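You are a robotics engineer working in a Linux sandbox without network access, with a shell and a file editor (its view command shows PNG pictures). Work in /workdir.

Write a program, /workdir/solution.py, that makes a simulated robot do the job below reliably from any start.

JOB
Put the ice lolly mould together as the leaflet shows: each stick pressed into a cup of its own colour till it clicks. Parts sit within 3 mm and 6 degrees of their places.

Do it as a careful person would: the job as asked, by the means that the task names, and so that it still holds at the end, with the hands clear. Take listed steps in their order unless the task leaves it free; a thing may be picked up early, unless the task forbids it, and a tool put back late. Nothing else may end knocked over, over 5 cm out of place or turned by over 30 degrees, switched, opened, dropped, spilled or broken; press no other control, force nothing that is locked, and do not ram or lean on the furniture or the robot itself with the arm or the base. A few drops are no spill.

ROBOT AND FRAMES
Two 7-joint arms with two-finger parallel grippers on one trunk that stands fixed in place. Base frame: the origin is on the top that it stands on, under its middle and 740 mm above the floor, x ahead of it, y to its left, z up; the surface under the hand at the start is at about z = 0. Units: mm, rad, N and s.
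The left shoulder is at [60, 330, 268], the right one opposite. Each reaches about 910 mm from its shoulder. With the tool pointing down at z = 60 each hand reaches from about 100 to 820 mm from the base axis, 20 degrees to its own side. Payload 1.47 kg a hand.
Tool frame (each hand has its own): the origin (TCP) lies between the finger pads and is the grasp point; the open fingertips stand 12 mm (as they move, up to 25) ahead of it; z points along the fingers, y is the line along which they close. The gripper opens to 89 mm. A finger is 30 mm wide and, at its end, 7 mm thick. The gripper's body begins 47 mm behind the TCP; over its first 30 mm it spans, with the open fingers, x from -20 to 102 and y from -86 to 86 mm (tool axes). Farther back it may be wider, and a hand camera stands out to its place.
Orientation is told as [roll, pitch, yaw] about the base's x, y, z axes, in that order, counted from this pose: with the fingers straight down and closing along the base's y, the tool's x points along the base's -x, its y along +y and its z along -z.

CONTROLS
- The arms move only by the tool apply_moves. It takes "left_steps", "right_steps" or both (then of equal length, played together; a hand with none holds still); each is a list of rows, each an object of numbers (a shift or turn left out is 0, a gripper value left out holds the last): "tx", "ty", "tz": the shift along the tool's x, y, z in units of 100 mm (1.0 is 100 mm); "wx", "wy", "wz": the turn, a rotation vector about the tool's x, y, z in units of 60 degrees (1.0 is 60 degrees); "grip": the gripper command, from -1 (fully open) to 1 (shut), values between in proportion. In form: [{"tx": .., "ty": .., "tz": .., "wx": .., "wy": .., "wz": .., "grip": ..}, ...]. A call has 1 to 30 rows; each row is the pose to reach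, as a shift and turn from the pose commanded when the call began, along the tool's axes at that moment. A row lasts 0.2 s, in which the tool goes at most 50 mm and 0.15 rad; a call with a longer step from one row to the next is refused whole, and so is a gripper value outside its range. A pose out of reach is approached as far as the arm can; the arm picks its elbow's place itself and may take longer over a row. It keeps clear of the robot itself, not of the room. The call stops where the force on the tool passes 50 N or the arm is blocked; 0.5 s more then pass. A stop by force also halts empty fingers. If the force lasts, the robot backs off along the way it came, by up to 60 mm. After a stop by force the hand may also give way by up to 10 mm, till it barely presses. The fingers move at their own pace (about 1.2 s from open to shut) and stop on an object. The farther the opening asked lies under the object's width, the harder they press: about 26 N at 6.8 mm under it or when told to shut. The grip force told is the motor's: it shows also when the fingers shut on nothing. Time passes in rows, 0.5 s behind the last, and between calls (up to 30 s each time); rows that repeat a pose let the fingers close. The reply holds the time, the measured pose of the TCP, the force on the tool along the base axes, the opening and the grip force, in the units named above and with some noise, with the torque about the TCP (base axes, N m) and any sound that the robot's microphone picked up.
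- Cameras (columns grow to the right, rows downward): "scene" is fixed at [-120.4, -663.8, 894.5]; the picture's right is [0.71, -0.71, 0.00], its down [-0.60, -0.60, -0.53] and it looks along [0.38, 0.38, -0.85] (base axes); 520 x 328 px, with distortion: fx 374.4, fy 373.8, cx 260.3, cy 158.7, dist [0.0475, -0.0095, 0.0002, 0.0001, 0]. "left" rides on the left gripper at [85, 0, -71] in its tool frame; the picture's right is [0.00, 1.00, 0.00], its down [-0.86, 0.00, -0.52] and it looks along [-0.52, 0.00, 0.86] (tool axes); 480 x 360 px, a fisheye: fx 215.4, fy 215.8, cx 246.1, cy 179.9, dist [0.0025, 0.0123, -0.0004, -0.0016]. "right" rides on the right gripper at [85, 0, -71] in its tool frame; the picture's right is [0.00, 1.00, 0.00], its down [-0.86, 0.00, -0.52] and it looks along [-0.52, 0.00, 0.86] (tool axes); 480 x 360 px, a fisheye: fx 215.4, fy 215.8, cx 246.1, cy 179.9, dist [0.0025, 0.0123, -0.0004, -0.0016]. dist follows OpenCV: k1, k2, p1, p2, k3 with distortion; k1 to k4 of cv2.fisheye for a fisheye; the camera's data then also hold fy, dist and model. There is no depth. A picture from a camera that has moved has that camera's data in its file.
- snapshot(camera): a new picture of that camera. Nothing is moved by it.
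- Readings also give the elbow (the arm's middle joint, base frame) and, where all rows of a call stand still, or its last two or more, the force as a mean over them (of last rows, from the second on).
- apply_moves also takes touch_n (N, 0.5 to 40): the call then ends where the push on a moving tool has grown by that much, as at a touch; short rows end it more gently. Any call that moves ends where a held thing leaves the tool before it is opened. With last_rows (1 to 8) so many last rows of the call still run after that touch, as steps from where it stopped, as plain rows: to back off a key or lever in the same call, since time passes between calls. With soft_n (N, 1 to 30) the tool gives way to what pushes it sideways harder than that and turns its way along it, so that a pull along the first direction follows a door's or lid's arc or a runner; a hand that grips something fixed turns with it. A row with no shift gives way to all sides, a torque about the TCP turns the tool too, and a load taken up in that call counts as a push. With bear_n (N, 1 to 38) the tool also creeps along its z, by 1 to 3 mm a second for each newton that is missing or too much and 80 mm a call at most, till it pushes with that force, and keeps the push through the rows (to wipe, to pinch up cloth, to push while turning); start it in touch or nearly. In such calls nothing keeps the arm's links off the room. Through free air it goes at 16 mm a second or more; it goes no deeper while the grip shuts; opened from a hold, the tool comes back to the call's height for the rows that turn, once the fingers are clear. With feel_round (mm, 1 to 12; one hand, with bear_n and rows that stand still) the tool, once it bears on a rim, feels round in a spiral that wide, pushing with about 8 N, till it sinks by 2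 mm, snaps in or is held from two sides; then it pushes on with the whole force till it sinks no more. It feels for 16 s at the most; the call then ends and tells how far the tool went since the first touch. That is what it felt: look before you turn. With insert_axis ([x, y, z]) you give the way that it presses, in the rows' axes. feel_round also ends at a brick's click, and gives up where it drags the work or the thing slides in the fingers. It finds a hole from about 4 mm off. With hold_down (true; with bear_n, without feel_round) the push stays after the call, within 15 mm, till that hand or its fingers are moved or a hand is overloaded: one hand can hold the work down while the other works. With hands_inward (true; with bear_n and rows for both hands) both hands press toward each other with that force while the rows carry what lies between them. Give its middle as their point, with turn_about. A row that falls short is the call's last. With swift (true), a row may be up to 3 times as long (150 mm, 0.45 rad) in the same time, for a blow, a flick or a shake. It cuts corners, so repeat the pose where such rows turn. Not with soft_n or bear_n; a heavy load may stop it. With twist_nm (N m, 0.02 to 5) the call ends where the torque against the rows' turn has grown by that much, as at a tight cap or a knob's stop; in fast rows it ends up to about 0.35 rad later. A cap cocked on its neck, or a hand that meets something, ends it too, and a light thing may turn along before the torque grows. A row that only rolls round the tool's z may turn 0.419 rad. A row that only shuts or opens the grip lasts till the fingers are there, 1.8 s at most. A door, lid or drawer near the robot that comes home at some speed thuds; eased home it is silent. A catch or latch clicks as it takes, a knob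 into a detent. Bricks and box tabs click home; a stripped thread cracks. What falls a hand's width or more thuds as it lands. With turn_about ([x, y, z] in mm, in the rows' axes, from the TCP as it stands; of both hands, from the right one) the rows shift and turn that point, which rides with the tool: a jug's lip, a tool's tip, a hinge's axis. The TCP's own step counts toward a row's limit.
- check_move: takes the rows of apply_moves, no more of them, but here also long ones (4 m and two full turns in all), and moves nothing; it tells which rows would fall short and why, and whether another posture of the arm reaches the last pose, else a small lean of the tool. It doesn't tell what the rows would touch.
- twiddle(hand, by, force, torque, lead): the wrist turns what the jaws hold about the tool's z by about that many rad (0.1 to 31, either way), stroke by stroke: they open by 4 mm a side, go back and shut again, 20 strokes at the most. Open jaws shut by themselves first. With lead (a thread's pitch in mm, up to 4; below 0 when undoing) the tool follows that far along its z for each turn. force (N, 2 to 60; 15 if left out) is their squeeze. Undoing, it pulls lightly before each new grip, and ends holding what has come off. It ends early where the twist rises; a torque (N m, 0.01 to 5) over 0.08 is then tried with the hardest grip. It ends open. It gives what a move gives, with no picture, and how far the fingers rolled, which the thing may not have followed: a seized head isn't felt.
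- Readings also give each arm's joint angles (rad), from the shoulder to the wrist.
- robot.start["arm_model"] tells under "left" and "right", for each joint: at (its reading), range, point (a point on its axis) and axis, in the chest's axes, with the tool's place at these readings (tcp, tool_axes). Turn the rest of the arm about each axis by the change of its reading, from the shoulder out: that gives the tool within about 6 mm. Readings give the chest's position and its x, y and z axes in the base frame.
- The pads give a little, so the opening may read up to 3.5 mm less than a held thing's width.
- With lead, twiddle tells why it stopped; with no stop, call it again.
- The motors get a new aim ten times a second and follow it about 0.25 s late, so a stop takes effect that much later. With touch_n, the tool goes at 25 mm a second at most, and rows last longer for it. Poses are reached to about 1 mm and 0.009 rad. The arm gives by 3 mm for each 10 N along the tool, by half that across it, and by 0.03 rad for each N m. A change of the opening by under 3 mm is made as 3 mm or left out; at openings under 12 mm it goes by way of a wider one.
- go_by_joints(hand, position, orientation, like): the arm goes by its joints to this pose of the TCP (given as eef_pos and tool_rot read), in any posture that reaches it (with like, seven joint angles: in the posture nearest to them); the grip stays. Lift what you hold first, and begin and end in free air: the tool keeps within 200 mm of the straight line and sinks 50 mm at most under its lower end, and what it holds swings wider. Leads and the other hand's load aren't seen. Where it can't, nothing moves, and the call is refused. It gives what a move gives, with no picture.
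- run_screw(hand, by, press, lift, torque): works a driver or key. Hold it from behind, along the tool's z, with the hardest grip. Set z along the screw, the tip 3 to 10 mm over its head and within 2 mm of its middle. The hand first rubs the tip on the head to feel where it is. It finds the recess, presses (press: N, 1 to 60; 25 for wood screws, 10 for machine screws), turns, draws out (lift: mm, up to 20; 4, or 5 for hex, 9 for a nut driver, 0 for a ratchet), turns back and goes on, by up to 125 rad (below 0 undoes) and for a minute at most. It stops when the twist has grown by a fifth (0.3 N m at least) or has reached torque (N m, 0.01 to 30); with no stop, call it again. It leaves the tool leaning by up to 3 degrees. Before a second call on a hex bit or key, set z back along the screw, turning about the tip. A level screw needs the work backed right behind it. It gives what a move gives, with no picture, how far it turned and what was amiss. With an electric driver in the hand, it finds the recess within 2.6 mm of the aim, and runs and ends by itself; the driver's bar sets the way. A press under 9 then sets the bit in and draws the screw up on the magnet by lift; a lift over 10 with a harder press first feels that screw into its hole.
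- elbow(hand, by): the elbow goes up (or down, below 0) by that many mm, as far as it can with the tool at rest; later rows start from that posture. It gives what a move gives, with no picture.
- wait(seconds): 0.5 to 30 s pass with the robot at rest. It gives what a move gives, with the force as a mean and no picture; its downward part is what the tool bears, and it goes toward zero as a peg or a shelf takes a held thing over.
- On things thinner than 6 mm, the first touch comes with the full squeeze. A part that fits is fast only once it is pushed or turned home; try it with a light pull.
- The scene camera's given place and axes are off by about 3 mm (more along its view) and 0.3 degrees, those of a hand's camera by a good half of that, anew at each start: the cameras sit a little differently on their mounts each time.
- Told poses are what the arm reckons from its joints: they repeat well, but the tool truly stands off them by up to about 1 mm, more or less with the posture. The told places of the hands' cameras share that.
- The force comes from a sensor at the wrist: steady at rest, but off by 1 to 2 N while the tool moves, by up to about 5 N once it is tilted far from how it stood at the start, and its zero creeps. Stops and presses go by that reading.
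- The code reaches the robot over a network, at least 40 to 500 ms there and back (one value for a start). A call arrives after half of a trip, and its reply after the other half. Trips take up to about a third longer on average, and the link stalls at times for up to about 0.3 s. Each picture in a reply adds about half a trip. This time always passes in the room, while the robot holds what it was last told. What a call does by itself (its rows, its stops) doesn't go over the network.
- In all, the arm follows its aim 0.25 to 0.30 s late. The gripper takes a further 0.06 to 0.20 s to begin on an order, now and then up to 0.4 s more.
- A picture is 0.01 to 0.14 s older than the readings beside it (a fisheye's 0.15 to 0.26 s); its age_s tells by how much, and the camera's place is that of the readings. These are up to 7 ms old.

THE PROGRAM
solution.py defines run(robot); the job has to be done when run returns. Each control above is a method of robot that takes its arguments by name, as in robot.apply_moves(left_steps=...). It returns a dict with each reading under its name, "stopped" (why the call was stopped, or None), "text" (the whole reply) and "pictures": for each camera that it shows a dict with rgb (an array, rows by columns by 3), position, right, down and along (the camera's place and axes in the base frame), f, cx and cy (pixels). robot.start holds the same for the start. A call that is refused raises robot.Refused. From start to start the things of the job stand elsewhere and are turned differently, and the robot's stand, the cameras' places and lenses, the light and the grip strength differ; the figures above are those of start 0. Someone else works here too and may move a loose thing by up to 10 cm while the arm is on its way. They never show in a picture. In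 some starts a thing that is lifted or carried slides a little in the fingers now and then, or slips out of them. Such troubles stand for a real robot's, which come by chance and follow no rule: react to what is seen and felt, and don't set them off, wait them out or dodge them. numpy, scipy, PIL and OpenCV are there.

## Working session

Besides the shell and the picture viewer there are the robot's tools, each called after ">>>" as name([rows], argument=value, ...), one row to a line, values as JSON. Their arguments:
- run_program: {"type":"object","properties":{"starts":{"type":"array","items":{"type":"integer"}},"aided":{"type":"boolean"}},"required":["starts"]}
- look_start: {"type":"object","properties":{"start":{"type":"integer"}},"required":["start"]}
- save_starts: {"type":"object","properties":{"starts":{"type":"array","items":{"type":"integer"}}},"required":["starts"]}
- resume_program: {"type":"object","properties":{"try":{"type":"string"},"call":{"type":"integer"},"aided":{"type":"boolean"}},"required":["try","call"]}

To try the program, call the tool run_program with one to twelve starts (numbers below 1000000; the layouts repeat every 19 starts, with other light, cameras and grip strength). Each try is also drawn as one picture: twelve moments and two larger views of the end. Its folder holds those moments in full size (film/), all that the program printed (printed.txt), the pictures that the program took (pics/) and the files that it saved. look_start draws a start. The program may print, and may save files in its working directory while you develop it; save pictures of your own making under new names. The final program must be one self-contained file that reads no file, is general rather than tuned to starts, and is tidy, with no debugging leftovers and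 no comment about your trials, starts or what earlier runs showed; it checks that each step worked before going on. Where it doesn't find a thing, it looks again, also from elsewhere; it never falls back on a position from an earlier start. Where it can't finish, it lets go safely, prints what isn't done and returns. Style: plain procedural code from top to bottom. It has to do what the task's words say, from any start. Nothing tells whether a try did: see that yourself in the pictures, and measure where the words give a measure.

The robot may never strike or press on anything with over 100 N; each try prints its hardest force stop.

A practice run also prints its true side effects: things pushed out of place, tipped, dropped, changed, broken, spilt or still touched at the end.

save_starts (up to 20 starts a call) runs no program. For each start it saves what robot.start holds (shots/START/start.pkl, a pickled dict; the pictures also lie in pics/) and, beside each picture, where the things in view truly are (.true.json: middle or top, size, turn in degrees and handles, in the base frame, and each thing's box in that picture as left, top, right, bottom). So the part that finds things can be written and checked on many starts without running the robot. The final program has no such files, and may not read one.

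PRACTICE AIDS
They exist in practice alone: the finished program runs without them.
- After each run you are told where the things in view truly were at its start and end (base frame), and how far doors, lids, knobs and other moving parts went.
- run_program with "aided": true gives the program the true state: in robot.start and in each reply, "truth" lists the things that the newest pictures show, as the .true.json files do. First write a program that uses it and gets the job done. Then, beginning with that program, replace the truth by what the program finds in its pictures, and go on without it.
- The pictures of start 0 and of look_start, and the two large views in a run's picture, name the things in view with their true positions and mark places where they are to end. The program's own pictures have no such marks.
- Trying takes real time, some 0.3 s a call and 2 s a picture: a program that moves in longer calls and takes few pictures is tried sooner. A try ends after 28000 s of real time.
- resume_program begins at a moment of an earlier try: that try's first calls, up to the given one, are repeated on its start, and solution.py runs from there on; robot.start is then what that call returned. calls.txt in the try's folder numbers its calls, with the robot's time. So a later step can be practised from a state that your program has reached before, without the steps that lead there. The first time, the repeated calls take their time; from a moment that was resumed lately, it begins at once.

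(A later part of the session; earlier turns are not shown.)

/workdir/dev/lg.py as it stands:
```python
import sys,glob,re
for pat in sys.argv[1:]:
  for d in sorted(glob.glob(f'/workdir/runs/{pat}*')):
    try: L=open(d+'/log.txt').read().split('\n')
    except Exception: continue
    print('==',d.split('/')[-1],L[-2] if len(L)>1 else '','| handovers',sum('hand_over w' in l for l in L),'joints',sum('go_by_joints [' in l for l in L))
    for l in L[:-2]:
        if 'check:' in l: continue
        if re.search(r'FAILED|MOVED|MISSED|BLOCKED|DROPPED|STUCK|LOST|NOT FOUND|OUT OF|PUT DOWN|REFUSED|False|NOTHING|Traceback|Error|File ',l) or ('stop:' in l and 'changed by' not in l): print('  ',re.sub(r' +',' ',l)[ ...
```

>>> run_program(starts=[152,153,155,156,157,158,159,160,161,162,163,164], aided=true)

```text
start 152: the program ran to its end; ended at 735 s after 441 calls; force stops 0; side effects: none; picture: runs/033_start152/film.png
truly, at the start (base frame, mm): lolly rack middle [268.0, -145.0, 30.0], turned -84.0 degrees; purple lolly cup middle [248.0, 39.0, 46.0], turned -91.0 degrees; orange lolly cup middle [435.0, 134.0, 14.0], turned 88.0 degrees; green lolly cup middle [316.0, 132.0, 46.0], turned -175.0 degrees; green lolly cup middle [314.0, 13.0, 46.0], turned 46.0 degrees; orange lolly cup middle [250.0, 111.0, 46.0], turned -91.0 degrees; purple lolly cup middle [386.0, 32.0, 38.0], turned 146.0 degrees; purple lolly stick middle [322.0, -405.0, 55.0], turned -90.0 degrees; orange lolly stick middle [242.0, -333.0, 55.0], turned -90.0 degrees; green lolly stick middle [274.0, -526.0, 18.0], turned 6.0 degrees; green lolly stick middle [322.0, -333.0, 55.0], turned -90.0 degrees; orange lolly stick middle [378.0, -508.0, 16.0], turned -56.0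 degrees; purple lolly stick middle [93.0, -506.0, 18.0], turned 33.0 degrees; lolly mould leaflet middle [533.0, -168.0, 133.0], turned -91.0 degrees; lolly cup board middle [290.0, 110.0, 4.0], turned -91.0 degrees; blue school t-shirt middle [500.0, 274.0, 32.0], its own corners (two of the hem, then the upper outer ends) [[421.0, 269.0, 1.0], [493.0, 278.0, 1.0], [549.0, 176.0, 1.0], [445.0, 351.0, 1.0]], the middle of its top edge [584.0, 252.0, 5.0], 20% lying open
truly, at the end (base frame, mm): lolly rack middle [267.0, -144.0, 30.0], turned -85.0 degrees; purple lolly cup middle [229.0, -85.0, 46.0], turned -85.0 degrees; orange lolly cup middle [235.0, -147.0, 46.0], turned 95.0 degrees; green lolly cup middle [240.0, -209.0, 46.0], turned 95.0 degrees; green lolly cup middle [294.0, -80.0, 46.0], turned 95.0 degrees; orange lolly cup middle [300.0, -141.0, 46.0], turned 95.0 degrees; purple lolly cup middle [305.0, -203.0, 46.0], turned 95.0 degrees; purple lolly stick middle [305.0, -203.0, 76.0], turned -85.0 degrees; orange lolly stick middle [300.0, -141.0, 76.0], turned -85.0 degrees; green lolly stick middle [241.0, -209.0, 76.0], turned -85.0 degrees; green lolly stick middle [294.0, -80.0, 76.0], turned 95.0 degrees; orange lolly stick middle [235.0, -147.0, 75.0], turned 95.0 degrees; purple lolly stick middle [229.0, -85.0, 75.0], turned -85.0 degrees; lolly stick board middle [282.0, -405.0, 28.0], turned -90.0 degrees; blue school t-shirt middle [500.0, 274.0, 32.0], its own corners (two of the hem, then the upper outer ends) [[421.0, 269.0, 1.0], [493.0, 278.0, 1.0], [549.0, 176.0, 1.0], [445.0, 351.0, 1.0]], the middle of its top edge [584.0, 252.0, 5.0], 20% lying open
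The mould is put together.

start 153: the program ran to its end; ended at 648 s after 383 calls; force stops 0; side effects: none; picture: runs/033_start153/film.png
truly, at the start (base frame, mm): lolly rack middle [266.0, -192.0, 30.0], turned -18.0 degrees; purple lolly cup middle [240.0, -1.0, 46.0], turned -66.0 degrees; orange lolly cup middle [318.0, 40.0, 46.0], turned -93.0 degrees; green lolly cup middle [233.0, 66.0, 46.0], turned -5.0 degrees; green lolly cup middle [313.0, -31.0, 46.0], turned -93.0 degrees; orange lolly cup middle [386.0, -44.0, 38.0], turned -40.0 degrees; purple lolly cup middle [322.0, 112.0, 46.0], turned -93.0 degrees; purple lolly stick middle [328.0, -459.0, 55.0], turned -95.0 degrees; orange lolly stick middle [255.0, -380.0, 55.0], turned -95.0 degrees; green lolly stick middle [243.0, -523.0, 55.0], turned -95.0 degrees; green lolly stick middle [335.0, -387.0, 55.0], turned -95.0 degrees; orange lolly stick middle [377.0, -553.0, 18.0], turned 111.0 degrees; purple lolly stick middle [249.0, -452.0, 55.0], turned -95.0 degrees; lolly mould leaflet middle [539.0, -153.0, 133.0], turned -92.0 degrees; lolly stick board middle [289.0, -455.0, 28.0], turned -95.0 degrees; lolly cup board middle [278.0, 43.0, 4.0], turned -93.0 degrees
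truly, at the end (base frame, mm): lolly rack middle [263.0, -190.0, 30.0], turned -17.0 degrees; purple lolly cup middle [332.0, -177.0, 46.0], turned -17.0 degrees; orange lolly cup middle [254.0, -220.0, 46.0], turned 163.0 degrees; green lolly cup middle [312.0, -238.0, 46.0], turned -17.0 degrees; green lolly cup middle [213.0, -141.0, 46.0], turned -17.0 degrees; orange lolly cup middle [273.0, -159.0, 46.0], turned -17.0 degrees; purple lolly cup middle [194.0, -202.0, 46.0], turned -18.0 degrees; purple lolly stick middle [332.0, -177.0, 76.0], turned -18.0 degrees; orange lolly stick middle [273.0, -159.0, 76.0], turned -18.0 degrees; green lolly stick middle [312.0, -238.0, 75.0], turned -18.0 degrees; green lolly stick middle [213.0, -141.0, 76.0], turned -18.0 degrees; orange lolly stick middle [254.0, -220.0, 75.0], turned -17.0 degrees; purple lolly stick middle [195.0, -202.0, 76.0], turned 163.0 degrees; lolly stick board middle [288.0, -455.0, 28.0], turned -95.0 degrees; blue school t-shirt middle [500.0, 224.0, 32.0], its own corners (two of the hem, then the upper outer ends) [[421.0, 220.0, 1.0], [493.0, 228.0, 1.0], [549.0, 126.0, 1.0], [445.0, 301.0, 1.0]], the middle of its top edge [584.0, 202.0, 5.0], 20% lying open
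The mould is put together.

start 155: the program ran to its end; ended at 927 s after 579 calls; force stops 0; side effects: none; picture: runs/033_start155/film.png
truly, at the start (base frame, mm): lolly rack middle [254.0, -203.0, 30.0], turned -177.0 degrees; purple lolly cup middle [267.0, -67.0, 46.0], turned 113.0 degrees; orange lolly cup middle [328.0, 40.0, 46.0], turned -84.0 degrees; green lolly cup middle [241.0, 103.0, 46.0], turned -84.0 degrees; green lolly cup middle [322.0, -58.0, 46.0], turned 108.0 degrees; orange lolly cup middle [122.0, 11.0, 14.0], turned -111.0 degrees; purple lolly cup middle [321.0, 111.0, 46.0], turned -84.0 degrees; purple lolly stick middle [322.0, -455.0, 55.0], turned -90.0 degrees; orange lolly stick middle [242.0, -383.0, 55.0], turned -90.0 degrees; green lolly stick middle [282.0, -572.0, 18.0], turned -10.0 degrees; green lolly stick middle [375.0, -356.0, 22.0], turned -156.0 degrees; orange lolly stick middle [352.0, -553.0, 26.0], turned 126.0 degrees; purple lolly stick middle [264.0, -458.0, 53.0], turned -19.0 degrees; lolly mould leaflet middle [538.0, -156.0, 133.0], turned -89.0 degrees; lolly cup board middle [288.0, 36.0, 4.0], turned -84.0 degrees; blue school t-shirt middle [500.0, 224.0, 32.0], its own corners (two of the hem, then the upper outer ends) [[421.0, 220.0, 1.0], [493.0, 228.0, 1.0], [549.0, 126.0, 1.0], [445.0, 301.0, 1.0]], the middle of its top edge [584.0, 202.0, 5.0], 20% lying open
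truly, at the end (base frame, mm): lolly rack middle [255.0, -203.0, 30.0], turned -177.0 degrees; purple lolly cup middle [315.0, -168.0, 46.0], turned 3.0 degrees; orange lolly cup middle [257.0, -236.0, 46.0], turned -177.0 degrees; green lolly cup middle [318.0, -233.0, 46.0], turned 3.0 degrees; green lolly cup middle [191.0, -175.0, 46.0], turned 3.0 degrees; orange lolly cup middle [254.0, -171.0, 46.0], turned -177.0 degrees; purple lolly cup middle [194.0, -238.0, 46.0], turned 3.0 degrees; purple lolly stick middle [194.0, -238.0, 76.0], turned 2.0 degrees; orange lolly stick middle [257.0, -236.0, 76.0], turned 3.0 degrees; green lolly stick middle [192.0, -175.0, 75.0], turned -178.0 degrees; green lolly stick middle [318.0, -233.0, 76.0], turned 3.0 degrees; orange lolly stick middle [254.0, -171.0, 75.0], turned -178.0 degrees; purple lolly stick middle [315.0, -168.0, 76.0], turned 3.0 degrees; lolly stick board middle [281.0, -455.0, 28.0], turned -90.0 degrees; blue school t-shirt middle [500.0, 224.0, 32.0], its own corners (two of the hem, then the upper outer ends) [[421.0, 220.0, 1.0], [493.0, 228.0, 1.0], [549.0, 126.0, 1.0], [445.0, 301.0, 1.0]], the middle of its top edge [584.0, 202.0, 5.0], 20% lying open
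The mould is put together.

start 156: the program ran to its end; ended at 791 s after 487 calls; force stops 0; side effects: none; picture: runs/033_start156/film.png
truly, at the start (base frame, mm): lolly rack middle [295.0, -194.0, 30.0], turned -138.0 degrees; purple lolly cup middle [242.0, -27.0, 46.0], turned -90.0 degrees; orange lolly cup middle [380.0, -3.0, 38.0], turned -108.0 degrees; green lolly cup middle [209.0, 114.0, 46.0], turned -2.0 degrees; green lolly cup middle [306.0, -3.0, 46.0], turned -72.0 degrees; orange lolly cup middle [242.0, 45.0, 46.0], turned -90.0 degrees; purple lolly cup middle [322.0, 117.0, 46.0], turned -90.0 degrees; purple lolly stick middle [313.0, -462.0, 55.0], turned -87.0 degrees; orange lolly stick middle [267.0, -420.0, 26.0], turned 20.0 degrees; green lolly stick middle [183.0, -548.0, 22.0], turned -5.0 degrees; green lolly stick middle [359.0, -369.0, 22.0], turned 157.0 degrees; orange lolly stick middle [317.0, -534.0, 55.0], turned -87.0 degrees; purple lolly stick middle [233.0, -466.0, 55.0], turned -87.0 degrees; lolly mould leaflet middle [560.0, -263.0, 133.0], turned -88.0 degrees; lolly cup board middle [282.0, 45.0, 4.0], turned -90.0 degrees; blue school t-shirt middle [500.0, 224.0, 32.0], its own corners (two of the hem, then the upper outer ends) [[421.0, 219.0, 1.0], [493.0, 228.0, 1.0], [549.0, 126.0, 1.0], [445.0, 301.0, 1.0]], the middle of its top edge [584.0, 202.0, 5.0], 20% lying open
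truly, at the end (base frame, mm): lolly rack middle [296.0, -193.0, 30.0], turned -138.0 degrees; purple lolly cup middle [320.0, -128.0, 46.0], turned 43.0 degrees; orange lolly cup middle [317.0, -217.0, 46.0], turned -138.0 degrees; green lolly cup middle [229.0, -211.0, 46.0], turned 42.0 degrees; green lolly cup middle [364.0, -175.0, 46.0], turned -138.0 degrees; orange lolly cup middle [274.0, -169.0, 46.0], turned -138.0 degrees; purple lolly cup middle [272.0, -259.0, 46.0], turned -138.0 degrees; purple lolly stick middle [272.0, -259.0, 76.0], turned 42.0 degrees; orange lolly stick middle [274.0, -169.0, 75.0], turned -138.0 degrees; green lolly stick middle [364.0, -175.0, 76.0], turned 42.0 degrees; green lolly stick middle [229.0, -211.0, 75.0], turned -138.0 degrees; orange lolly stick middle [318.0, -217.0, 76.0], turned -138.0 degrees; purple lolly stick middle [320.0, -128.0, 76.0], turned 42.0 degrees; lolly stick board middle [273.0, -464.0, 28.0], turned -87.0 degrees; blue school t-shirt middle [500.0, 224.0, 32.0], its own corners (two of the hem, then the upper outer ends) [[421.0, 219.0, 1.0], [493.0, 228.0, 1.0], [549.0, 126.0, 1.0], [445.0, 301.0, 1.0]], the middle of its top edge [584.0, 202.0, 5.0], 20% lying open
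The mould is put together.

start 157: the program ran to its end; ended at 737 s after 443 calls; force stops 0; side effects: none; picture: runs/033_start157/film.png
truly, at the start (base frame, mm): lolly rack middle [316.0, -186.0, 30.0], turned -11.0 degrees; purple lolly cup middle [221.0, -25.0, 46.0], turned -93.0 degrees; orange lolly cup middle [305.0, 8.0, 46.0], turned 11.0 degrees; green lolly cup middle [227.0, 116.0, 46.0], turned 105.0 degrees; green lolly cup middle [327.0, -59.0, 46.0], turned 72.0 degrees; orange lolly cup middle [387.0, -60.0, 38.0], turned -86.0 degrees; purple lolly cup middle [322.0, 117.0, 46.0], turned -90.0 degrees; purple lolly stick middle [283.0, -444.0, 26.0], turned 161.0 degrees; orange lolly stick middle [220.0, -398.0, 53.0], turned 0.0 degrees; green lolly stick middle [210.0, -588.0, 18.0], turned -130.0 degrees; green lolly stick middle [373.0, -402.0, 22.0], turned -166.0 degrees; orange lolly stick middle [342.0, -518.0, 54.0], turned -145.0 degrees; purple lolly stick middle [242.0, -455.0, 55.0], turned -90.0 degrees; lolly mould leaflet middle [555.0, -153.0, 133.0], turned -90.0 degrees; lolly cup board middle [282.0, 45.0, 4.0], turned -90.0 degrees; blue school t-shirt middle [500.0, 224.0, 32.0], its own corners (two of the hem, then the upper outer ends) [[421.0, 219.0, 1.0], [493.0, 228.0, 1.0], [549.0, 126.0, 1.0], [445.0, 301.0, 1.0]], the middle of its top edge [584.0, 202.0, 5.0], 20% lying open
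truly, at the end (base frame, mm): lolly rack middle [316.0, -185.0, 30.0], turned -11.0 degrees; purple lolly cup middle [249.0, -205.0, 46.0], turned 169.0 degrees; orange lolly cup middle [309.0, -216.0, 46.0], turned -11.0 degrees; green lolly cup middle [371.0, -228.0, 46.0], turned -11.0 degrees; green lolly cup middle [262.0, -142.0, 46.0], turned 169.0 degrees; orange lolly cup middle [323.0, -154.0, 46.0], turned -11.0 degrees; purple lolly cup middle [383.0, -165.0, 46.0], turned 169.0 degrees; purple lolly stick middle [248.0, -205.0, 75.0], turned 169.0 degrees; orange lolly stick middle [309.0, -216.0, 76.0], turned 169.0 degrees; green lolly stick middle [261.0, -142.0, 76.0], turned 169.0 degrees; green lolly stick middle [371.0, -228.0, 75.0], turned 169.0 degrees; orange lolly stick middle [323.0, -154.0, 76.0], turned 169.0 degrees; purple lolly stick middle [383.0, -165.0, 76.0], turned -11.0 degrees; lolly stick board middle [282.0, -455.0, 28.0], turned -90.0 degrees; blue school t-shirt middle [500.0, 224.0, 32.0], its own corners (two of the hem, then the upper outer ends) [[421.0, 219.0, 1.0], [493.0, 228.0, 1.0], [549.0, 126.0, 1.0], [445.0, 301.0, 1.0]], the middle of its top edge [584.0, 202.0, 5.0], 20% lying open
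truly, parts that move: dial turns from 0 (shut) to 355 (open) degrees: 0 at the start, 0 to 0 on the way, 0 at the end
The mould is put together.

start 158: the program ran to its end; ended at 778 s after 483 calls; force stops 0; side effects: none; picture: runs/033_start158/film.png
truly, at the start (base frame, mm): lolly rack middle [252.0, -216.0, 30.0], turned 81.0 degrees; purple lolly cup middle [264.0, -29.0, 46.0], turned -114.0 degrees; orange lolly cup middle [346.0, -48.0, 46.0], turned 92.0 degrees; green lolly cup middle [209.0, -43.0, 46.0], turned -87.0 degrees; green lolly cup middle [382.0, 36.0, 38.0], turned -7.0 degrees; orange lolly cup middle [259.0, 47.0, 46.0], turned 56.0 degrees; purple lolly cup middle [322.0, 117.0, 46.0], turned -90.0 degrees; purple lolly stick middle [376.0, -490.0, 21.0], turned -35.0 degrees; orange lolly stick middle [260.0, -380.0, 54.0], turned -56.0 degrees; green lolly stick middle [182.0, -558.0, 18.0], turned -164.0 degrees; green lolly stick middle [322.0, -383.0, 55.0], turned -90.0 degrees; orange lolly stick middle [350.0, -588.0, 18.0], turned -38.0 degrees; purple lolly stick middle [281.0, -466.0, 26.0], turned 175.0 degrees; lolly mould leaflet middle [559.0, -138.0, 133.0], turned -85.0 degrees; lolly cup board middle [282.0, 45.0, 4.0], turned -90.0 degrees; blue school t-shirt middle [500.0, 224.0, 32.0], its own corners (two of the hem, then the upper outer ends) [[421.0, 219.0, 1.0], [493.0, 228.0, 1.0], [549.0, 126.0, 1.0], [445.0, 301.0, 1.0]], the middle of its top edge [584.0, 202.0, 5.0], 20% lying open
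truly, at the end (base frame, mm): lolly rack middle [264.0, -213.0, 30.0], turned 83.0 degrees; purple lolly cup middle [240.0, -147.0, 46.0], turned -97.0 degrees; orange lolly cup middle [296.0, -217.0, 46.0], turned 83.0 degrees; green lolly cup middle [225.0, -271.0, 46.0], turned 83.0 degrees; green lolly cup middle [303.0, -156.0, 46.0], turned -97.0 degrees; orange lolly cup middle [232.0, -209.0, 46.0], turned 83.0 degrees; purple lolly cup middle [289.0, -278.0, 46.0], turned 83.0 degrees; purple lolly stick middle [289.0, -278.0, 76.0], turned -96.0 degrees; orange lolly stick middle [296.0, -217.0, 76.0], turned 83.0 degrees; green lolly stick middle [225.0, -271.0, 75.0], turned -97.0 degrees; green lolly stick middle [303.0, -155.0, 76.0], turned 83.0 degrees; orange lolly stick middle [232.0, -209.0, 76.0], turned 83.0 degrees; purple lolly stick middle [240.0, -147.0, 75.0], turned 82.0 degrees; lolly stick board middle [282.0, -455.0, 28.0], turned -90.0 degrees; blue school t-shirt middle [500.0, 224.0, 32.0], its own corners (two of the hem, then the upper outer ends) [[421.0, 219.0, 1.0], [493.0, 228.0, 1.0], [549.0, 126.0, 1.0], [445.0, 301.0, 1.0]], the middle of its top edge [584.0, 202.0, 5.0], 20% lying open
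truly, parts that move: dial turns from 0 (shut) to 355 (open) degrees: 0 at the start, 0 to 0 on the way, 0 at the end
The mould is put together.

start 159: the program ran to its end; ended at 823 s after 425 calls; force stops 0; side effects: none; picture: runs/033_start159/film.png
truly, at the start (base frame, mm): lolly rack middle [248.0, -238.0, 30.0], turned -3.0 degrees; purple lolly cup middle [245.0, -31.0, 46.0], turned -85.0 degrees; orange lolly cup middle [207.0, 34.0, 46.0], turned 76.0 degrees; green lolly cup middle [234.0, 112.0, 46.0], turned -85.0 degrees; green lolly cup middle [315.0, -45.0, 46.0], turned 105.0 degrees; orange lolly cup middle [382.0, -66.0, 38.0], turned 144.0 degrees; purple lolly cup middle [314.0, 119.0, 46.0], turned -85.0 degrees; purple lolly stick middle [331.0, -474.0, 55.0], turned -98.0 degrees; orange lolly stick middle [262.0, -392.0, 55.0], turned -98.0 degrees; green lolly stick middle [200.0, -551.0, 24.0], turned -141.0 degrees; green lolly stick middle [341.0, -402.0, 55.0], turned -98.0 degrees; orange lolly stick middle [364.0, -565.0, 24.0], turned -10.0 degrees; purple lolly stick middle [252.0, -463.0, 55.0], turned -98.0 degrees; lolly cup board middle [279.0, 44.0, 4.0], turned -85.0 degrees; lolly mould leaflet middle [535.0, -242.0, 133.0], turned -90.0 degrees
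truly, at the end (base frame, mm): lolly rack middle [251.0, -237.0, 30.0], turned -3.0 degrees; purple lolly cup middle [314.0, -209.0, 46.0], turned -3.0 degrees; orange lolly cup middle [249.0, -269.0, 46.0], turned -3.0 degrees; green lolly cup middle [190.0, -202.0, 46.0], turned -3.0 degrees; green lolly cup middle [310.0, -273.0, 46.0], turned 177.0 degrees; orange lolly cup middle [252.0, -206.0, 46.0], turned 177.0 degrees; purple lolly cup middle [186.0, -266.0, 46.0], turned 176.0 degrees; purple lolly stick middle [314.0, -209.0, 76.0], turned -3.0 degrees; orange lolly stick middle [252.0, -206.0, 76.0], turned 177.0 degrees; green lolly stick middle [310.0, -273.0, 75.0], turned 177.0 degrees; green lolly stick middle [191.0, -202.0, 76.0], turned 177.0 degrees; orange lolly stick middle [249.0, -270.0, 76.0], turned 176.0 degrees; purple lolly stick middle [187.0, -266.0, 75.0], turned 176.0 degrees; lolly stick board middle [292.0, -468.0, 28.0], turned -98.0 degrees; blue school t-shirt middle [500.0, 224.0, 32.0], its own corners (two of the hem, then the upper outer ends) [[421.0, 219.0, 1.0], [493.0, 228.0, 1.0], [549.0, 126.0, 1.0], [445.0, 301.0, 1.0]], the middle of its top edge [584.0, 202.0, 5.0], 20% lying open
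truly, parts that move: dial turns from 0 (shut) to 355 (open) degrees: 0 at the start, 0 to 0 on the way, 0 at the end
The mould is put together.

start 160: the program ran to its end; ended at 1360 s after 681 calls; force stops 0; side effects: none; picture: runs/033_start160/film.png
truly, at the start (base frame, mm): lolly rack middle [264.0, -177.0, 30.0], turned 1.0 degrees; purple lolly cup middle [253.0, 16.0, 46.0], turned 164.0 degrees; orange lolly cup middle [322.0, 45.0, 46.0], turned -90.0 degrees; green lolly cup middle [386.0, 74.0, 38.0], turned 68.0 degrees; green lolly cup middle [281.0, -50.0, 46.0], turned -1.0 degrees; orange lolly cup middle [375.0, -67.0, 38.0], turned 93.0 degrees; purple lolly cup middle [280.0, 115.0, 46.0], turned 79.0 degrees; purple lolly stick middle [350.0, -458.0, 51.0], turned 152.0 degrees; orange lolly stick middle [281.0, -355.0, 26.0], turned -143.0 degrees; green lolly stick middle [248.0, -530.0, 55.0], turned -88.0 degrees; green lolly stick middle [383.0, -377.0, 18.0], turned 160.0 degrees; orange lolly stick middle [372.0, -575.0, 22.0], turned -48.0 degrees; purple lolly stick middle [263.0, -442.0, 54.0], turned 5.0 degrees; lolly stick board middle [285.0, -456.0, 28.0], turned -88.0 degrees; lolly mould leaflet middle [541.0, -136.0, 133.0], turned -93.0 degrees; lolly cup board middle [282.0, 45.0, 4.0], turned -90.0 degrees
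truly, at the end (base frame, mm): lolly rack middle [264.0, -176.0, 30.0], turned 2.0 degrees; purple lolly cup middle [325.0, -143.0, 46.0], turned -179.0 degrees; orange lolly cup middle [262.0, -144.0, 46.0], turned 2.0 degrees; green lolly cup middle [201.0, -146.0, 46.0], turned -178.0 degrees; green lolly cup middle [326.0, -206.0, 46.0], turned 1.0 degrees; orange lolly cup middle [265.0, -208.0, 46.0], turned -179.0 degrees; purple lolly cup middle [202.0, -210.0, 46.0], turned 1.0 degrees; purple lolly stick middle [326.0, -143.0, 76.0], turned -179.0 degrees; orange lolly stick middle [263.0, -144.0, 76.0], turned 3.0 degrees; green lolly stick middle [327.0, -206.0, 76.0], turned 1.0 degrees; green lolly stick middle [201.0, -146.0, 76.0], turned 2.0 degrees; orange lolly stick middle [266.0, -208.0, 76.0], turned -179.0 degrees; purple lolly stick middle [202.0, -210.0, 75.0], turned 2.0 degrees; lolly stick board middle [285.0, -456.0, 28.0], turned -88.0 degrees; blue school t-shirt middle [500.0, 224.0, 32.0], its own corners (two of the hem, then the upper outer ends) [[421.0, 219.0, 1.0], [493.0, 228.0, 1.0], [549.0, 126.0, 1.0], [445.0, 301.0, 1.0]], the middle of its top edge [584.0, 202.0, 5.0], 20% lying open
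truly, parts that move: dial turns from 0 (shut) to 355 (open) degrees: 0 at the start, 0 to 0 on the way, 0 at the end
The mould is put together.

start 161: the program ran to its end; ended at 764 s after 424 calls; force stops 0; side effects: none; picture: runs/033_start161/film.png
truly, at the start (base frame, mm): lolly rack middle [292.0, -140.0, 30.0], turned 170.0 degrees; purple lolly cup middle [314.0, 7.0, 46.0], turned -42.0 degrees; orange lolly cup middle [241.0, 6.0, 46.0], turned -177.0 degrees; green lolly cup middle [231.0, 141.0, 46.0], turned -14.0 degrees; green lolly cup middle [384.0, 154.0, 38.0], turned 91.0 degrees; orange lolly cup middle [270.0, 86.0, 46.0], turned -5.0 degrees; purple lolly cup middle [335.0, 165.0, 46.0], turned -94.0 degrees; purple lolly stick middle [378.0, -409.0, 21.0], turned -27.0 degrees; orange lolly stick middle [242.0, -333.0, 55.0], turned -90.0 degrees; green lolly stick middle [188.0, -397.0, 22.0], turned -165.0 degrees; green lolly stick middle [322.0, -333.0, 55.0], turned -90.0 degrees; orange lolly stick middle [336.0, -473.0, 54.0], turned -103.0 degrees; purple lolly stick middle [281.0, -408.0, 26.0], turned -23.0 degrees; lolly mould leaflet middle [552.0, -115.0, 133.0], turned -84.0 degrees; blue school t-shirt middle [500.0, 274.0, 32.0], its own corners (two of the hem, then the upper outer ends) [[421.0, 269.0, 1.0], [493.0, 278.0, 1.0], [549.0, 176.0, 1.0], [445.0, 351.0, 1.0]], the middle of its top edge [584.0, 252.0, 5.0], 20% lying open; lolly cup board middle [290.0, 95.0, 4.0], turned -94.0 degrees
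truly, at the end (base frame, mm): lolly rack middle [292.0, -141.0, 30.0], turned 170.0 degrees; purple lolly cup middle [358.0, -120.0, 46.0], turned -10.0 degrees; orange lolly cup middle [298.0, -109.0, 46.0], turned 170.0 degrees; green lolly cup middle [237.0, -99.0, 46.0], turned -10.0 degrees; green lolly cup middle [347.0, -184.0, 46.0], turned 170.0 degrees; orange lolly cup middle [287.0, -173.0, 46.0], turned -10.0 degrees; purple lolly cup middle [225.0, -162.0, 46.0], turned -10.0 degrees; purple lolly stick middle [359.0, -120.0, 76.0], turned 170.0 degrees; orange lolly stick middle [287.0, -173.0, 76.0], turned 170.0 degrees; green lolly stick middle [347.0, -184.0, 76.0], turned 170.0 degrees; green lolly stick middle [237.0, -99.0, 76.0], turned -10.0 degrees; orange lolly stick middle [298.0, -109.0, 75.0], turned -10.0 degrees; purple lolly stick middle [225.0, -162.0, 75.0], turned 169.0 degrees; lolly stick board middle [277.0, -403.0, 28.0], turned -92.0 degrees; blue school t-shirt middle [500.0, 274.0, 32.0], its own corners (two of the hem, then the upper outer ends) [[421.0, 269.0, 1.0], [493.0, 278.0, 1.0], [549.0, 176.0, 1.0], [445.0, 351.0, 1.0]], the middle of its top edge [584.0, 252.0, 5.0], 20% lying open
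The mould is put together.

start 162: the program ran to its end; ended at 675 s after 403 calls; force stops 0; side effects: none; picture: runs/033_start162/film.png
truly, at the start (base frame, mm): lolly rack middle [267.0, -161.0, 30.0], turned 179.0 degrees; purple lolly cup middle [222.0, 54.0, 46.0], turned -99.0 degrees; orange lolly cup middle [312.0, 113.0, 46.0], turned -99.0 degrees; green lolly cup middle [385.0, 156.0, 38.0], turned -14.0 degrees; green lolly cup middle [362.0, 32.0, 38.0], turned -134.0 degrees; orange lolly cup middle [233.0, 126.0, 46.0], turned -99.0 degrees; purple lolly cup middle [323.0, 184.0, 46.0], turned -99.0 degrees; purple lolly stick middle [307.0, -355.0, 55.0], turned -90.0 degrees; orange lolly stick middle [227.0, -283.0, 55.0], turned -90.0 degrees; green lolly stick middle [258.0, -449.0, 26.0], turned 127.0 degrees; green lolly stick middle [307.0, -283.0, 55.0], turned -90.0 degrees; orange lolly stick middle [361.0, -484.0, 18.0], turned 82.0 degrees; purple lolly stick middle [227.0, -355.0, 55.0], turned -90.0 degrees; lolly stick board middle [267.0, -355.0, 28.0], turned -90.0 degrees; lolly mould leaflet middle [521.0, -158.0, 133.0], turned -94.0 degrees; lolly cup board middle [273.0, 119.0, 4.0], turned -99.0 degrees
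truly, at the end (base frame, mm): lolly rack middle [267.0, -163.0, 30.0], turned 178.0 degrees; purple lolly cup middle [329.0, -133.0, 46.0], turned -2.0 degrees; orange lolly cup middle [268.0, -131.0, 46.0], turned -2.0 degrees; green lolly cup middle [327.0, -198.0, 46.0], turned -2.0 degrees; green lolly cup middle [206.0, -130.0, 46.0], turned -2.0 degrees; orange lolly cup middle [265.0, -195.0, 46.0], turned -2.0 degrees; purple lolly cup middle [203.0, -194.0, 46.0], turned 178.0 degrees; purple lolly stick middle [329.0, -133.0, 76.0], turned 179.0 degrees; orange lolly stick middle [268.0, -131.0, 76.0], turned 178.0 degrees; green lolly stick middle [328.0, -198.0, 76.0], turned 178.0 degrees; green lolly stick middle [206.0, -130.0, 76.0], turned -2.0 degrees; orange lolly stick middle [265.0, -195.0, 76.0], turned 179.0 degrees; purple lolly stick middle [204.0, -194.0, 75.0], turned -2.0 degrees; blue school t-shirt middle [500.0, 324.0, 32.0], its own corners (two of the hem, then the upper outer ends) [[421.0, 320.0, 1.0], [493.0, 328.0, 1.0], [549.0, 226.0, 1.0], [445.0, 401.0, 1.0]], the middle of its top edge [584.0, 302.0, 5.0], 20% lying open; lolly stick board middle [267.0, -355.0, 28.0], turned -90.0 degrees; lolly cup board middle [273.0, 119.0, 4.0], turned -99.0 degrees
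The mould is put together.

start 163: the program ran to its end; ended at 1124 s after 641 calls; force stops 0; side effects: none; picture: runs/033_start163/film.png
truly, at the start (base frame, mm): lolly rack middle [251.0, -215.0, 30.0], turned -81.0 degrees; purple lolly cup middle [242.0, -27.0, 46.0], turned -90.0 degrees; orange lolly cup middle [385.0, 31.0, 38.0], turned 147.0 degrees; green lolly cup middle [284.0, 51.0, 46.0], turned -78.0 degrees; green lolly cup middle [300.0, -58.0, 46.0], turned -68.0 degrees; orange lolly cup middle [382.0, -58.0, 38.0], turned -113.0 degrees; purple lolly cup middle [322.0, 117.0, 46.0], turned -90.0 degrees; purple lolly stick middle [322.0, -455.0, 55.0], turned -90.0 degrees; orange lolly stick middle [242.0, -383.0, 55.0], turned -90.0 degrees; green lolly stick middle [229.0, -597.0, 18.0], turned -113.0 degrees; green lolly stick middle [322.0, -383.0, 55.0], turned -90.0 degrees; orange lolly stick middle [291.0, -550.0, 26.0], turned -131.0 degrees; purple lolly stick middle [242.0, -455.0, 55.0], turned -90.0 degrees; lolly mould leaflet middle [558.0, -146.0, 133.0], turned -86.0 degrees; blue school t-shirt middle [500.0, 224.0, 32.0], its own corners (two of the hem, then the upper outer ends) [[421.0, 220.0, 1.0], [493.0, 228.0, 1.0], [549.0, 126.0, 1.0], [445.0, 301.0, 1.0]], the middle of its top edge [584.0, 202.0, 5.0], 20% lying open; lolly cup board middle [282.0, 45.0, 4.0], turned -90.0 degrees
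truly, at the end (base frame, mm): lolly rack middle [257.0, -228.0, 30.0], turned -80.0 degrees; purple lolly cup middle [216.0, -173.0, 46.0], turned -80.0 degrees; orange lolly cup middle [226.0, -234.0, 46.0], turned -80.0 degrees; green lolly cup middle [278.0, -162.0, 46.0], turned -80.0 degrees; green lolly cup middle [237.0, -294.0, 46.0], turned -80.0 degrees; orange lolly cup middle [289.0, -223.0, 46.0], turned -80.0 degrees; purple lolly cup middle [299.0, -284.0, 46.0], turned -81.0 degrees; purple lolly stick middle [299.0, -285.0, 76.0], turned -81.0 degrees; orange lolly stick middle [289.0, -223.0, 76.0], turned -80.0 degrees; green lolly stick middle [239.0, -284.0, 82.0], turned -80.0 degrees; green lolly stick middle [279.0, -162.0, 76.0], turned -80.0 degrees; orange lolly stick middle [226.0, -233.0, 76.0], turned 100.0 degrees; purple lolly stick middle [216.0, -172.0, 76.0], turned -81.0 degrees; lolly stick board middle [282.0, -455.0, 28.0], turned -90.0 degrees; blue school t-shirt middle [500.0, 224.0, 32.0], its own corners (two of the hem, then the upper outer ends) [[421.0, 220.0, 1.0], [493.0, 228.0, 1.0], [549.0, 126.0, 1.0], [445.0, 301.0, 1.0]], the middle of its top edge [584.0, 202.0, 5.0], 20% lying open
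truly, parts that move: dial turns from 0 (shut) to 355 (open) degrees: 0 at the start, 0 to 0 on the way, 0 at the end
Not done: the green stick for hole 6.

start 164: the program ran to its end; ended at 706 s after 426 calls; force stops 0; side effects: none; picture: runs/033_start164/film.png
truly, at the start (base frame, mm): lolly rack middle [267.0, -258.0, 30.0], turned 173.0 degrees; purple lolly cup middle [147.0, -19.0, 14.0], turned -108.0 degrees; orange lolly cup middle [312.0, 31.0, 46.0], turned -85.0 degrees; green lolly cup middle [227.0, 96.0, 46.0], turned -85.0 degrees; green lolly cup middle [376.0, -33.0, 38.0], turned 142.0 degrees; orange lolly cup middle [232.0, 25.0, 46.0], turned -85.0 degrees; purple lolly cup middle [279.0, -55.0, 46.0], turned 144.0 degrees; purple lolly stick middle [340.0, -455.0, 54.0], turned 77.0 degrees; orange lolly stick middle [242.0, -383.0, 55.0], turned -90.0 degrees; green lolly stick middle [192.0, -534.0, 22.0], turned -31.0 degrees; green lolly stick middle [322.0, -383.0, 55.0], turned -90.0 degrees; orange lolly stick middle [362.0, -560.0, 18.0], turned 108.0 degrees; purple lolly stick middle [242.0, -455.0, 55.0], turned -90.0 degrees; lolly mould leaflet middle [542.0, -218.0, 133.0], turned -85.0 degrees; lolly cup board middle [272.0, 28.0, 4.0], turned -85.0 degrees; blue school t-shirt middle [500.0, 224.0, 32.0], its own corners (two of the hem, then the upper outer ends) [[421.0, 219.0, 1.0], [493.0, 228.0, 1.0], [549.0, 126.0, 1.0], [445.0, 301.0, 1.0]], the middle of its top edge [584.0, 202.0, 5.0], 20% lying open
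truly, at the end (base frame, mm): lolly rack middle [268.0, -258.0, 30.0], turned 173.0 degrees; purple lolly cup middle [202.0, -282.0, 46.0], turned -7.0 degrees; orange lolly cup middle [272.0, -226.0, 46.0], turned -7.0 degrees; green lolly cup middle [326.0, -297.0, 46.0], turned 173.0 degrees; green lolly cup middle [211.0, -218.0, 46.0], turned 173.0 degrees; orange lolly cup middle [265.0, -290.0, 46.0], turned 173.0 degrees; purple lolly cup middle [333.0, -235.0, 46.0], turned 173.0 degrees; purple lolly stick middle [334.0, -235.0, 76.0], turned 173.0 degrees; orange lolly stick middle [272.0, -226.0, 76.0], turned -8.0 degrees; green lolly stick middle [326.0, -297.0, 75.0], turned -7.0 degrees; green lolly stick middle [211.0, -218.0, 76.0], turned 172.0 degrees; orange lolly stick middle [265.0, -290.0, 75.0], turned 172.0 degrees; purple lolly stick middle [203.0, -282.0, 75.0], turned 172.0 degrees; lolly stick board middle [280.0, -455.0, 28.0], turned -90.0 degrees; blue school t-shirt middle [500.0, 224.0, 32.0], its own corners (two of the hem, then the upper outer ends) [[421.0, 219.0, 1.0], [493.0, 228.0, 1.0], [549.0, 126.0, 1.0], [445.0, 301.0, 1.0]], the middle of its top edge [584.0, 202.0, 5.0], 20% lying open
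truly, parts that move: dial turns from 0 (shut) to 355 (open) degrees: 0 at the start, 0 to 0 on the way, 0 at the end
The mould is put together.
```

```bash
cd /workdir; python dev/lg.py 033 | head -80; wc -l src/*.py; wc runs/033_start163/log.txt
```

```text
== 033_start152  735.2 c441 END cpu 105 real 1056 done 12 | handovers 4 joints 7
== 033_start153  648.2 c383 END cpu 94 real 919 done 12 | handovers 1 joints 6
== 033_start155  926.8 c579 END cpu 134 real 1351 done 12 | handovers 6 joints 12
    212.4 c127 REFUSED go_by_joints it found no way there; nothing moved
    213.6 c129 REFUSED go_by_joints it found no way there; nothing moved
    215.1 c131 REFUSED go_by_joints it found no way there; nothing moved
    217.9 c134 REFUSED go_by_joints it found no way there; nothing moved
    221.9 c140 REFUSED go_by_joints it found no way there; nothing moved
    223.2 c142 REFUSED go_by_joints it found no way there; nothing moved
    224.7 c144 REFUSED go_by_joints it found no way there; nothing moved
    224.7 c144 travel -> FAILED right [192.0, -239.0, 160.0] z[0.0, -0.0, -1.0]
    224.7 c144 seat_held -> OUT OF REACH
    227.8 c150 REFUSED go_by_joints it found no way there; nothing moved
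    229.2 c152 REFUSED go_by_joints it found no way there; nothing moved
    232.0 c155 REFUSED go_by_joints it found no way there; nothing moved
    234.4 c161 REFUSED go_by_joints it found no way there; nothing moved
    237.3 c163 REFUSED go_by_joints it found no way there; nothing moved
    237.3 c163 travel -> FAILED right [192.0, -240.0, 160.0] z[-0.0, 0.0, -1.0]
    237.3 c163 seat_held -> OUT OF REACH
    696.8 c442 put_down PUT DOWN
    719.2 c449 fill -> PUT DOWN
== 033_start156  791.3 c487 END cpu 124 real 1113 done 12 | handovers 4 joints 5
    106.9 c71 stop: stopped in row 6 (left hand): the held thing left the tool; the comman thud [([321.7, -48.5, 204.9], [0.0, 0.0, 0.0])]
    110.2 c72 fill -> DROPPED
    489.8 c303 pick_up -> MOVED
    489.8 c303 fill -> MOVED
== 033_start157  736.9 c443 END cpu 102 real 1057 done 12 | handovers 4 joints 7
== 033_start158  778.1 c483 END cpu 115 real 1127 done 12 | handovers 4 joints 7
== 033_start159  823.1 c425 END cpu 94 real 1087 done 12 | handovers 2 joints 8
    157.4 c82 REFUSED go_by_joints it found no way there; nothing moved
    159.5 c84 REFUSED go_by_joints it found no way there; nothing moved
== 033_start160 1359.8 c681 END cpu 174 real 1754 done 12 | handovers 6 joints 19
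    142.8 c77 stop: stopped in row 10 (left hand): the held thing left the tool; the comma [([326.7, -205.9, 114.7], [1.1, -0.4, -0.2])]
    147.4 c78 fill -> DROPPED
    358.1 c186 stop: stopped in row 5 (left hand): the held thing left the tool; the comman thud [([306.7, -102.3, 205.0], [0.4, 0.0, 0.2])]
    363.0 c187 fill -> DROPPED
    491.7 c254 stop: stopped in row 6 (left hand): the held thing left the tool; the comman thud [([330.9, 9.2, 205.2], [0.5, 0.1, 0.1])]
    496.7 c255 fill -> DROPPED
    679.2 c347 stop: stopped in row 7 (left hand): the held thing left the tool; the comman thud [([202.9, -142.5, 202.6], [0.4, -0.4, -1.1])]
    683.8 c348 fill -> DROPPED
== 033_start161  763.9 c424 END cpu 120 real 1115 done 12 | handovers 3 joints 5
== 033_start162  674.8 c403 END cpu 105 real 994 done 12 | handovers 2 joints 5
== 033_start163 1123.4 c641 END cpu 164 real 1535 done 11 | handovers 2 joints 9
    747.4 c431 press_home -> False rack [259.1, -218.4] y-81.0 ERR[2.1, -0.4] 0.0
    747.4 c431 fill -> NOT FOUND
    757.2 c437 TRUTH MOVED lolly rack [257.0, -218.0, 30.0] -81.0 -> [257.0, -229.0, 30.0] -80.0
    816.2 c470 press_home -> False rack [257.2, -230.5] y-80.8 ERR[0.2, -1.5] -0.8
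    824.1 c476 fill -> NOT FOUND
    898.8 c514 press_home -> False rack [257.3, -230.9] y-80.7 ERR[0.3, -1.9] -0.7
    930.0 c532 fill -> MOVED
    948.4 c541 press_home -> False rack [258.1, -230.1] y-80.8 ERR[1.1, -1.1] -0.8
    948.4 c541 fill -> NOT FOUND
   1021.0 c577 press_home -> False rack [257.6, -230.3] y-80.6 ERR[0.6, -1.3] -0.6
   1046.1 c595 fill -> MOVED
   1065.0 c604 press_home -> False rack [258.1, -229.9] y-80.8 ERR[1.1, -0.9] -0.8
   1065.0 c604 fill -> NOT FOUND
   1118.3 c639 fill -> MOVED
== 033_start164  705.7 c426 END cpu 97 real 987 done 12 | handovers 3 joints 7
  165 src/a_head.py
  488 src/b_vision.py
  396 src/c_motion.py
  616 src/d_job.py
 1665 total
  240  4391 25155 runs/033_start163/log.txt
```

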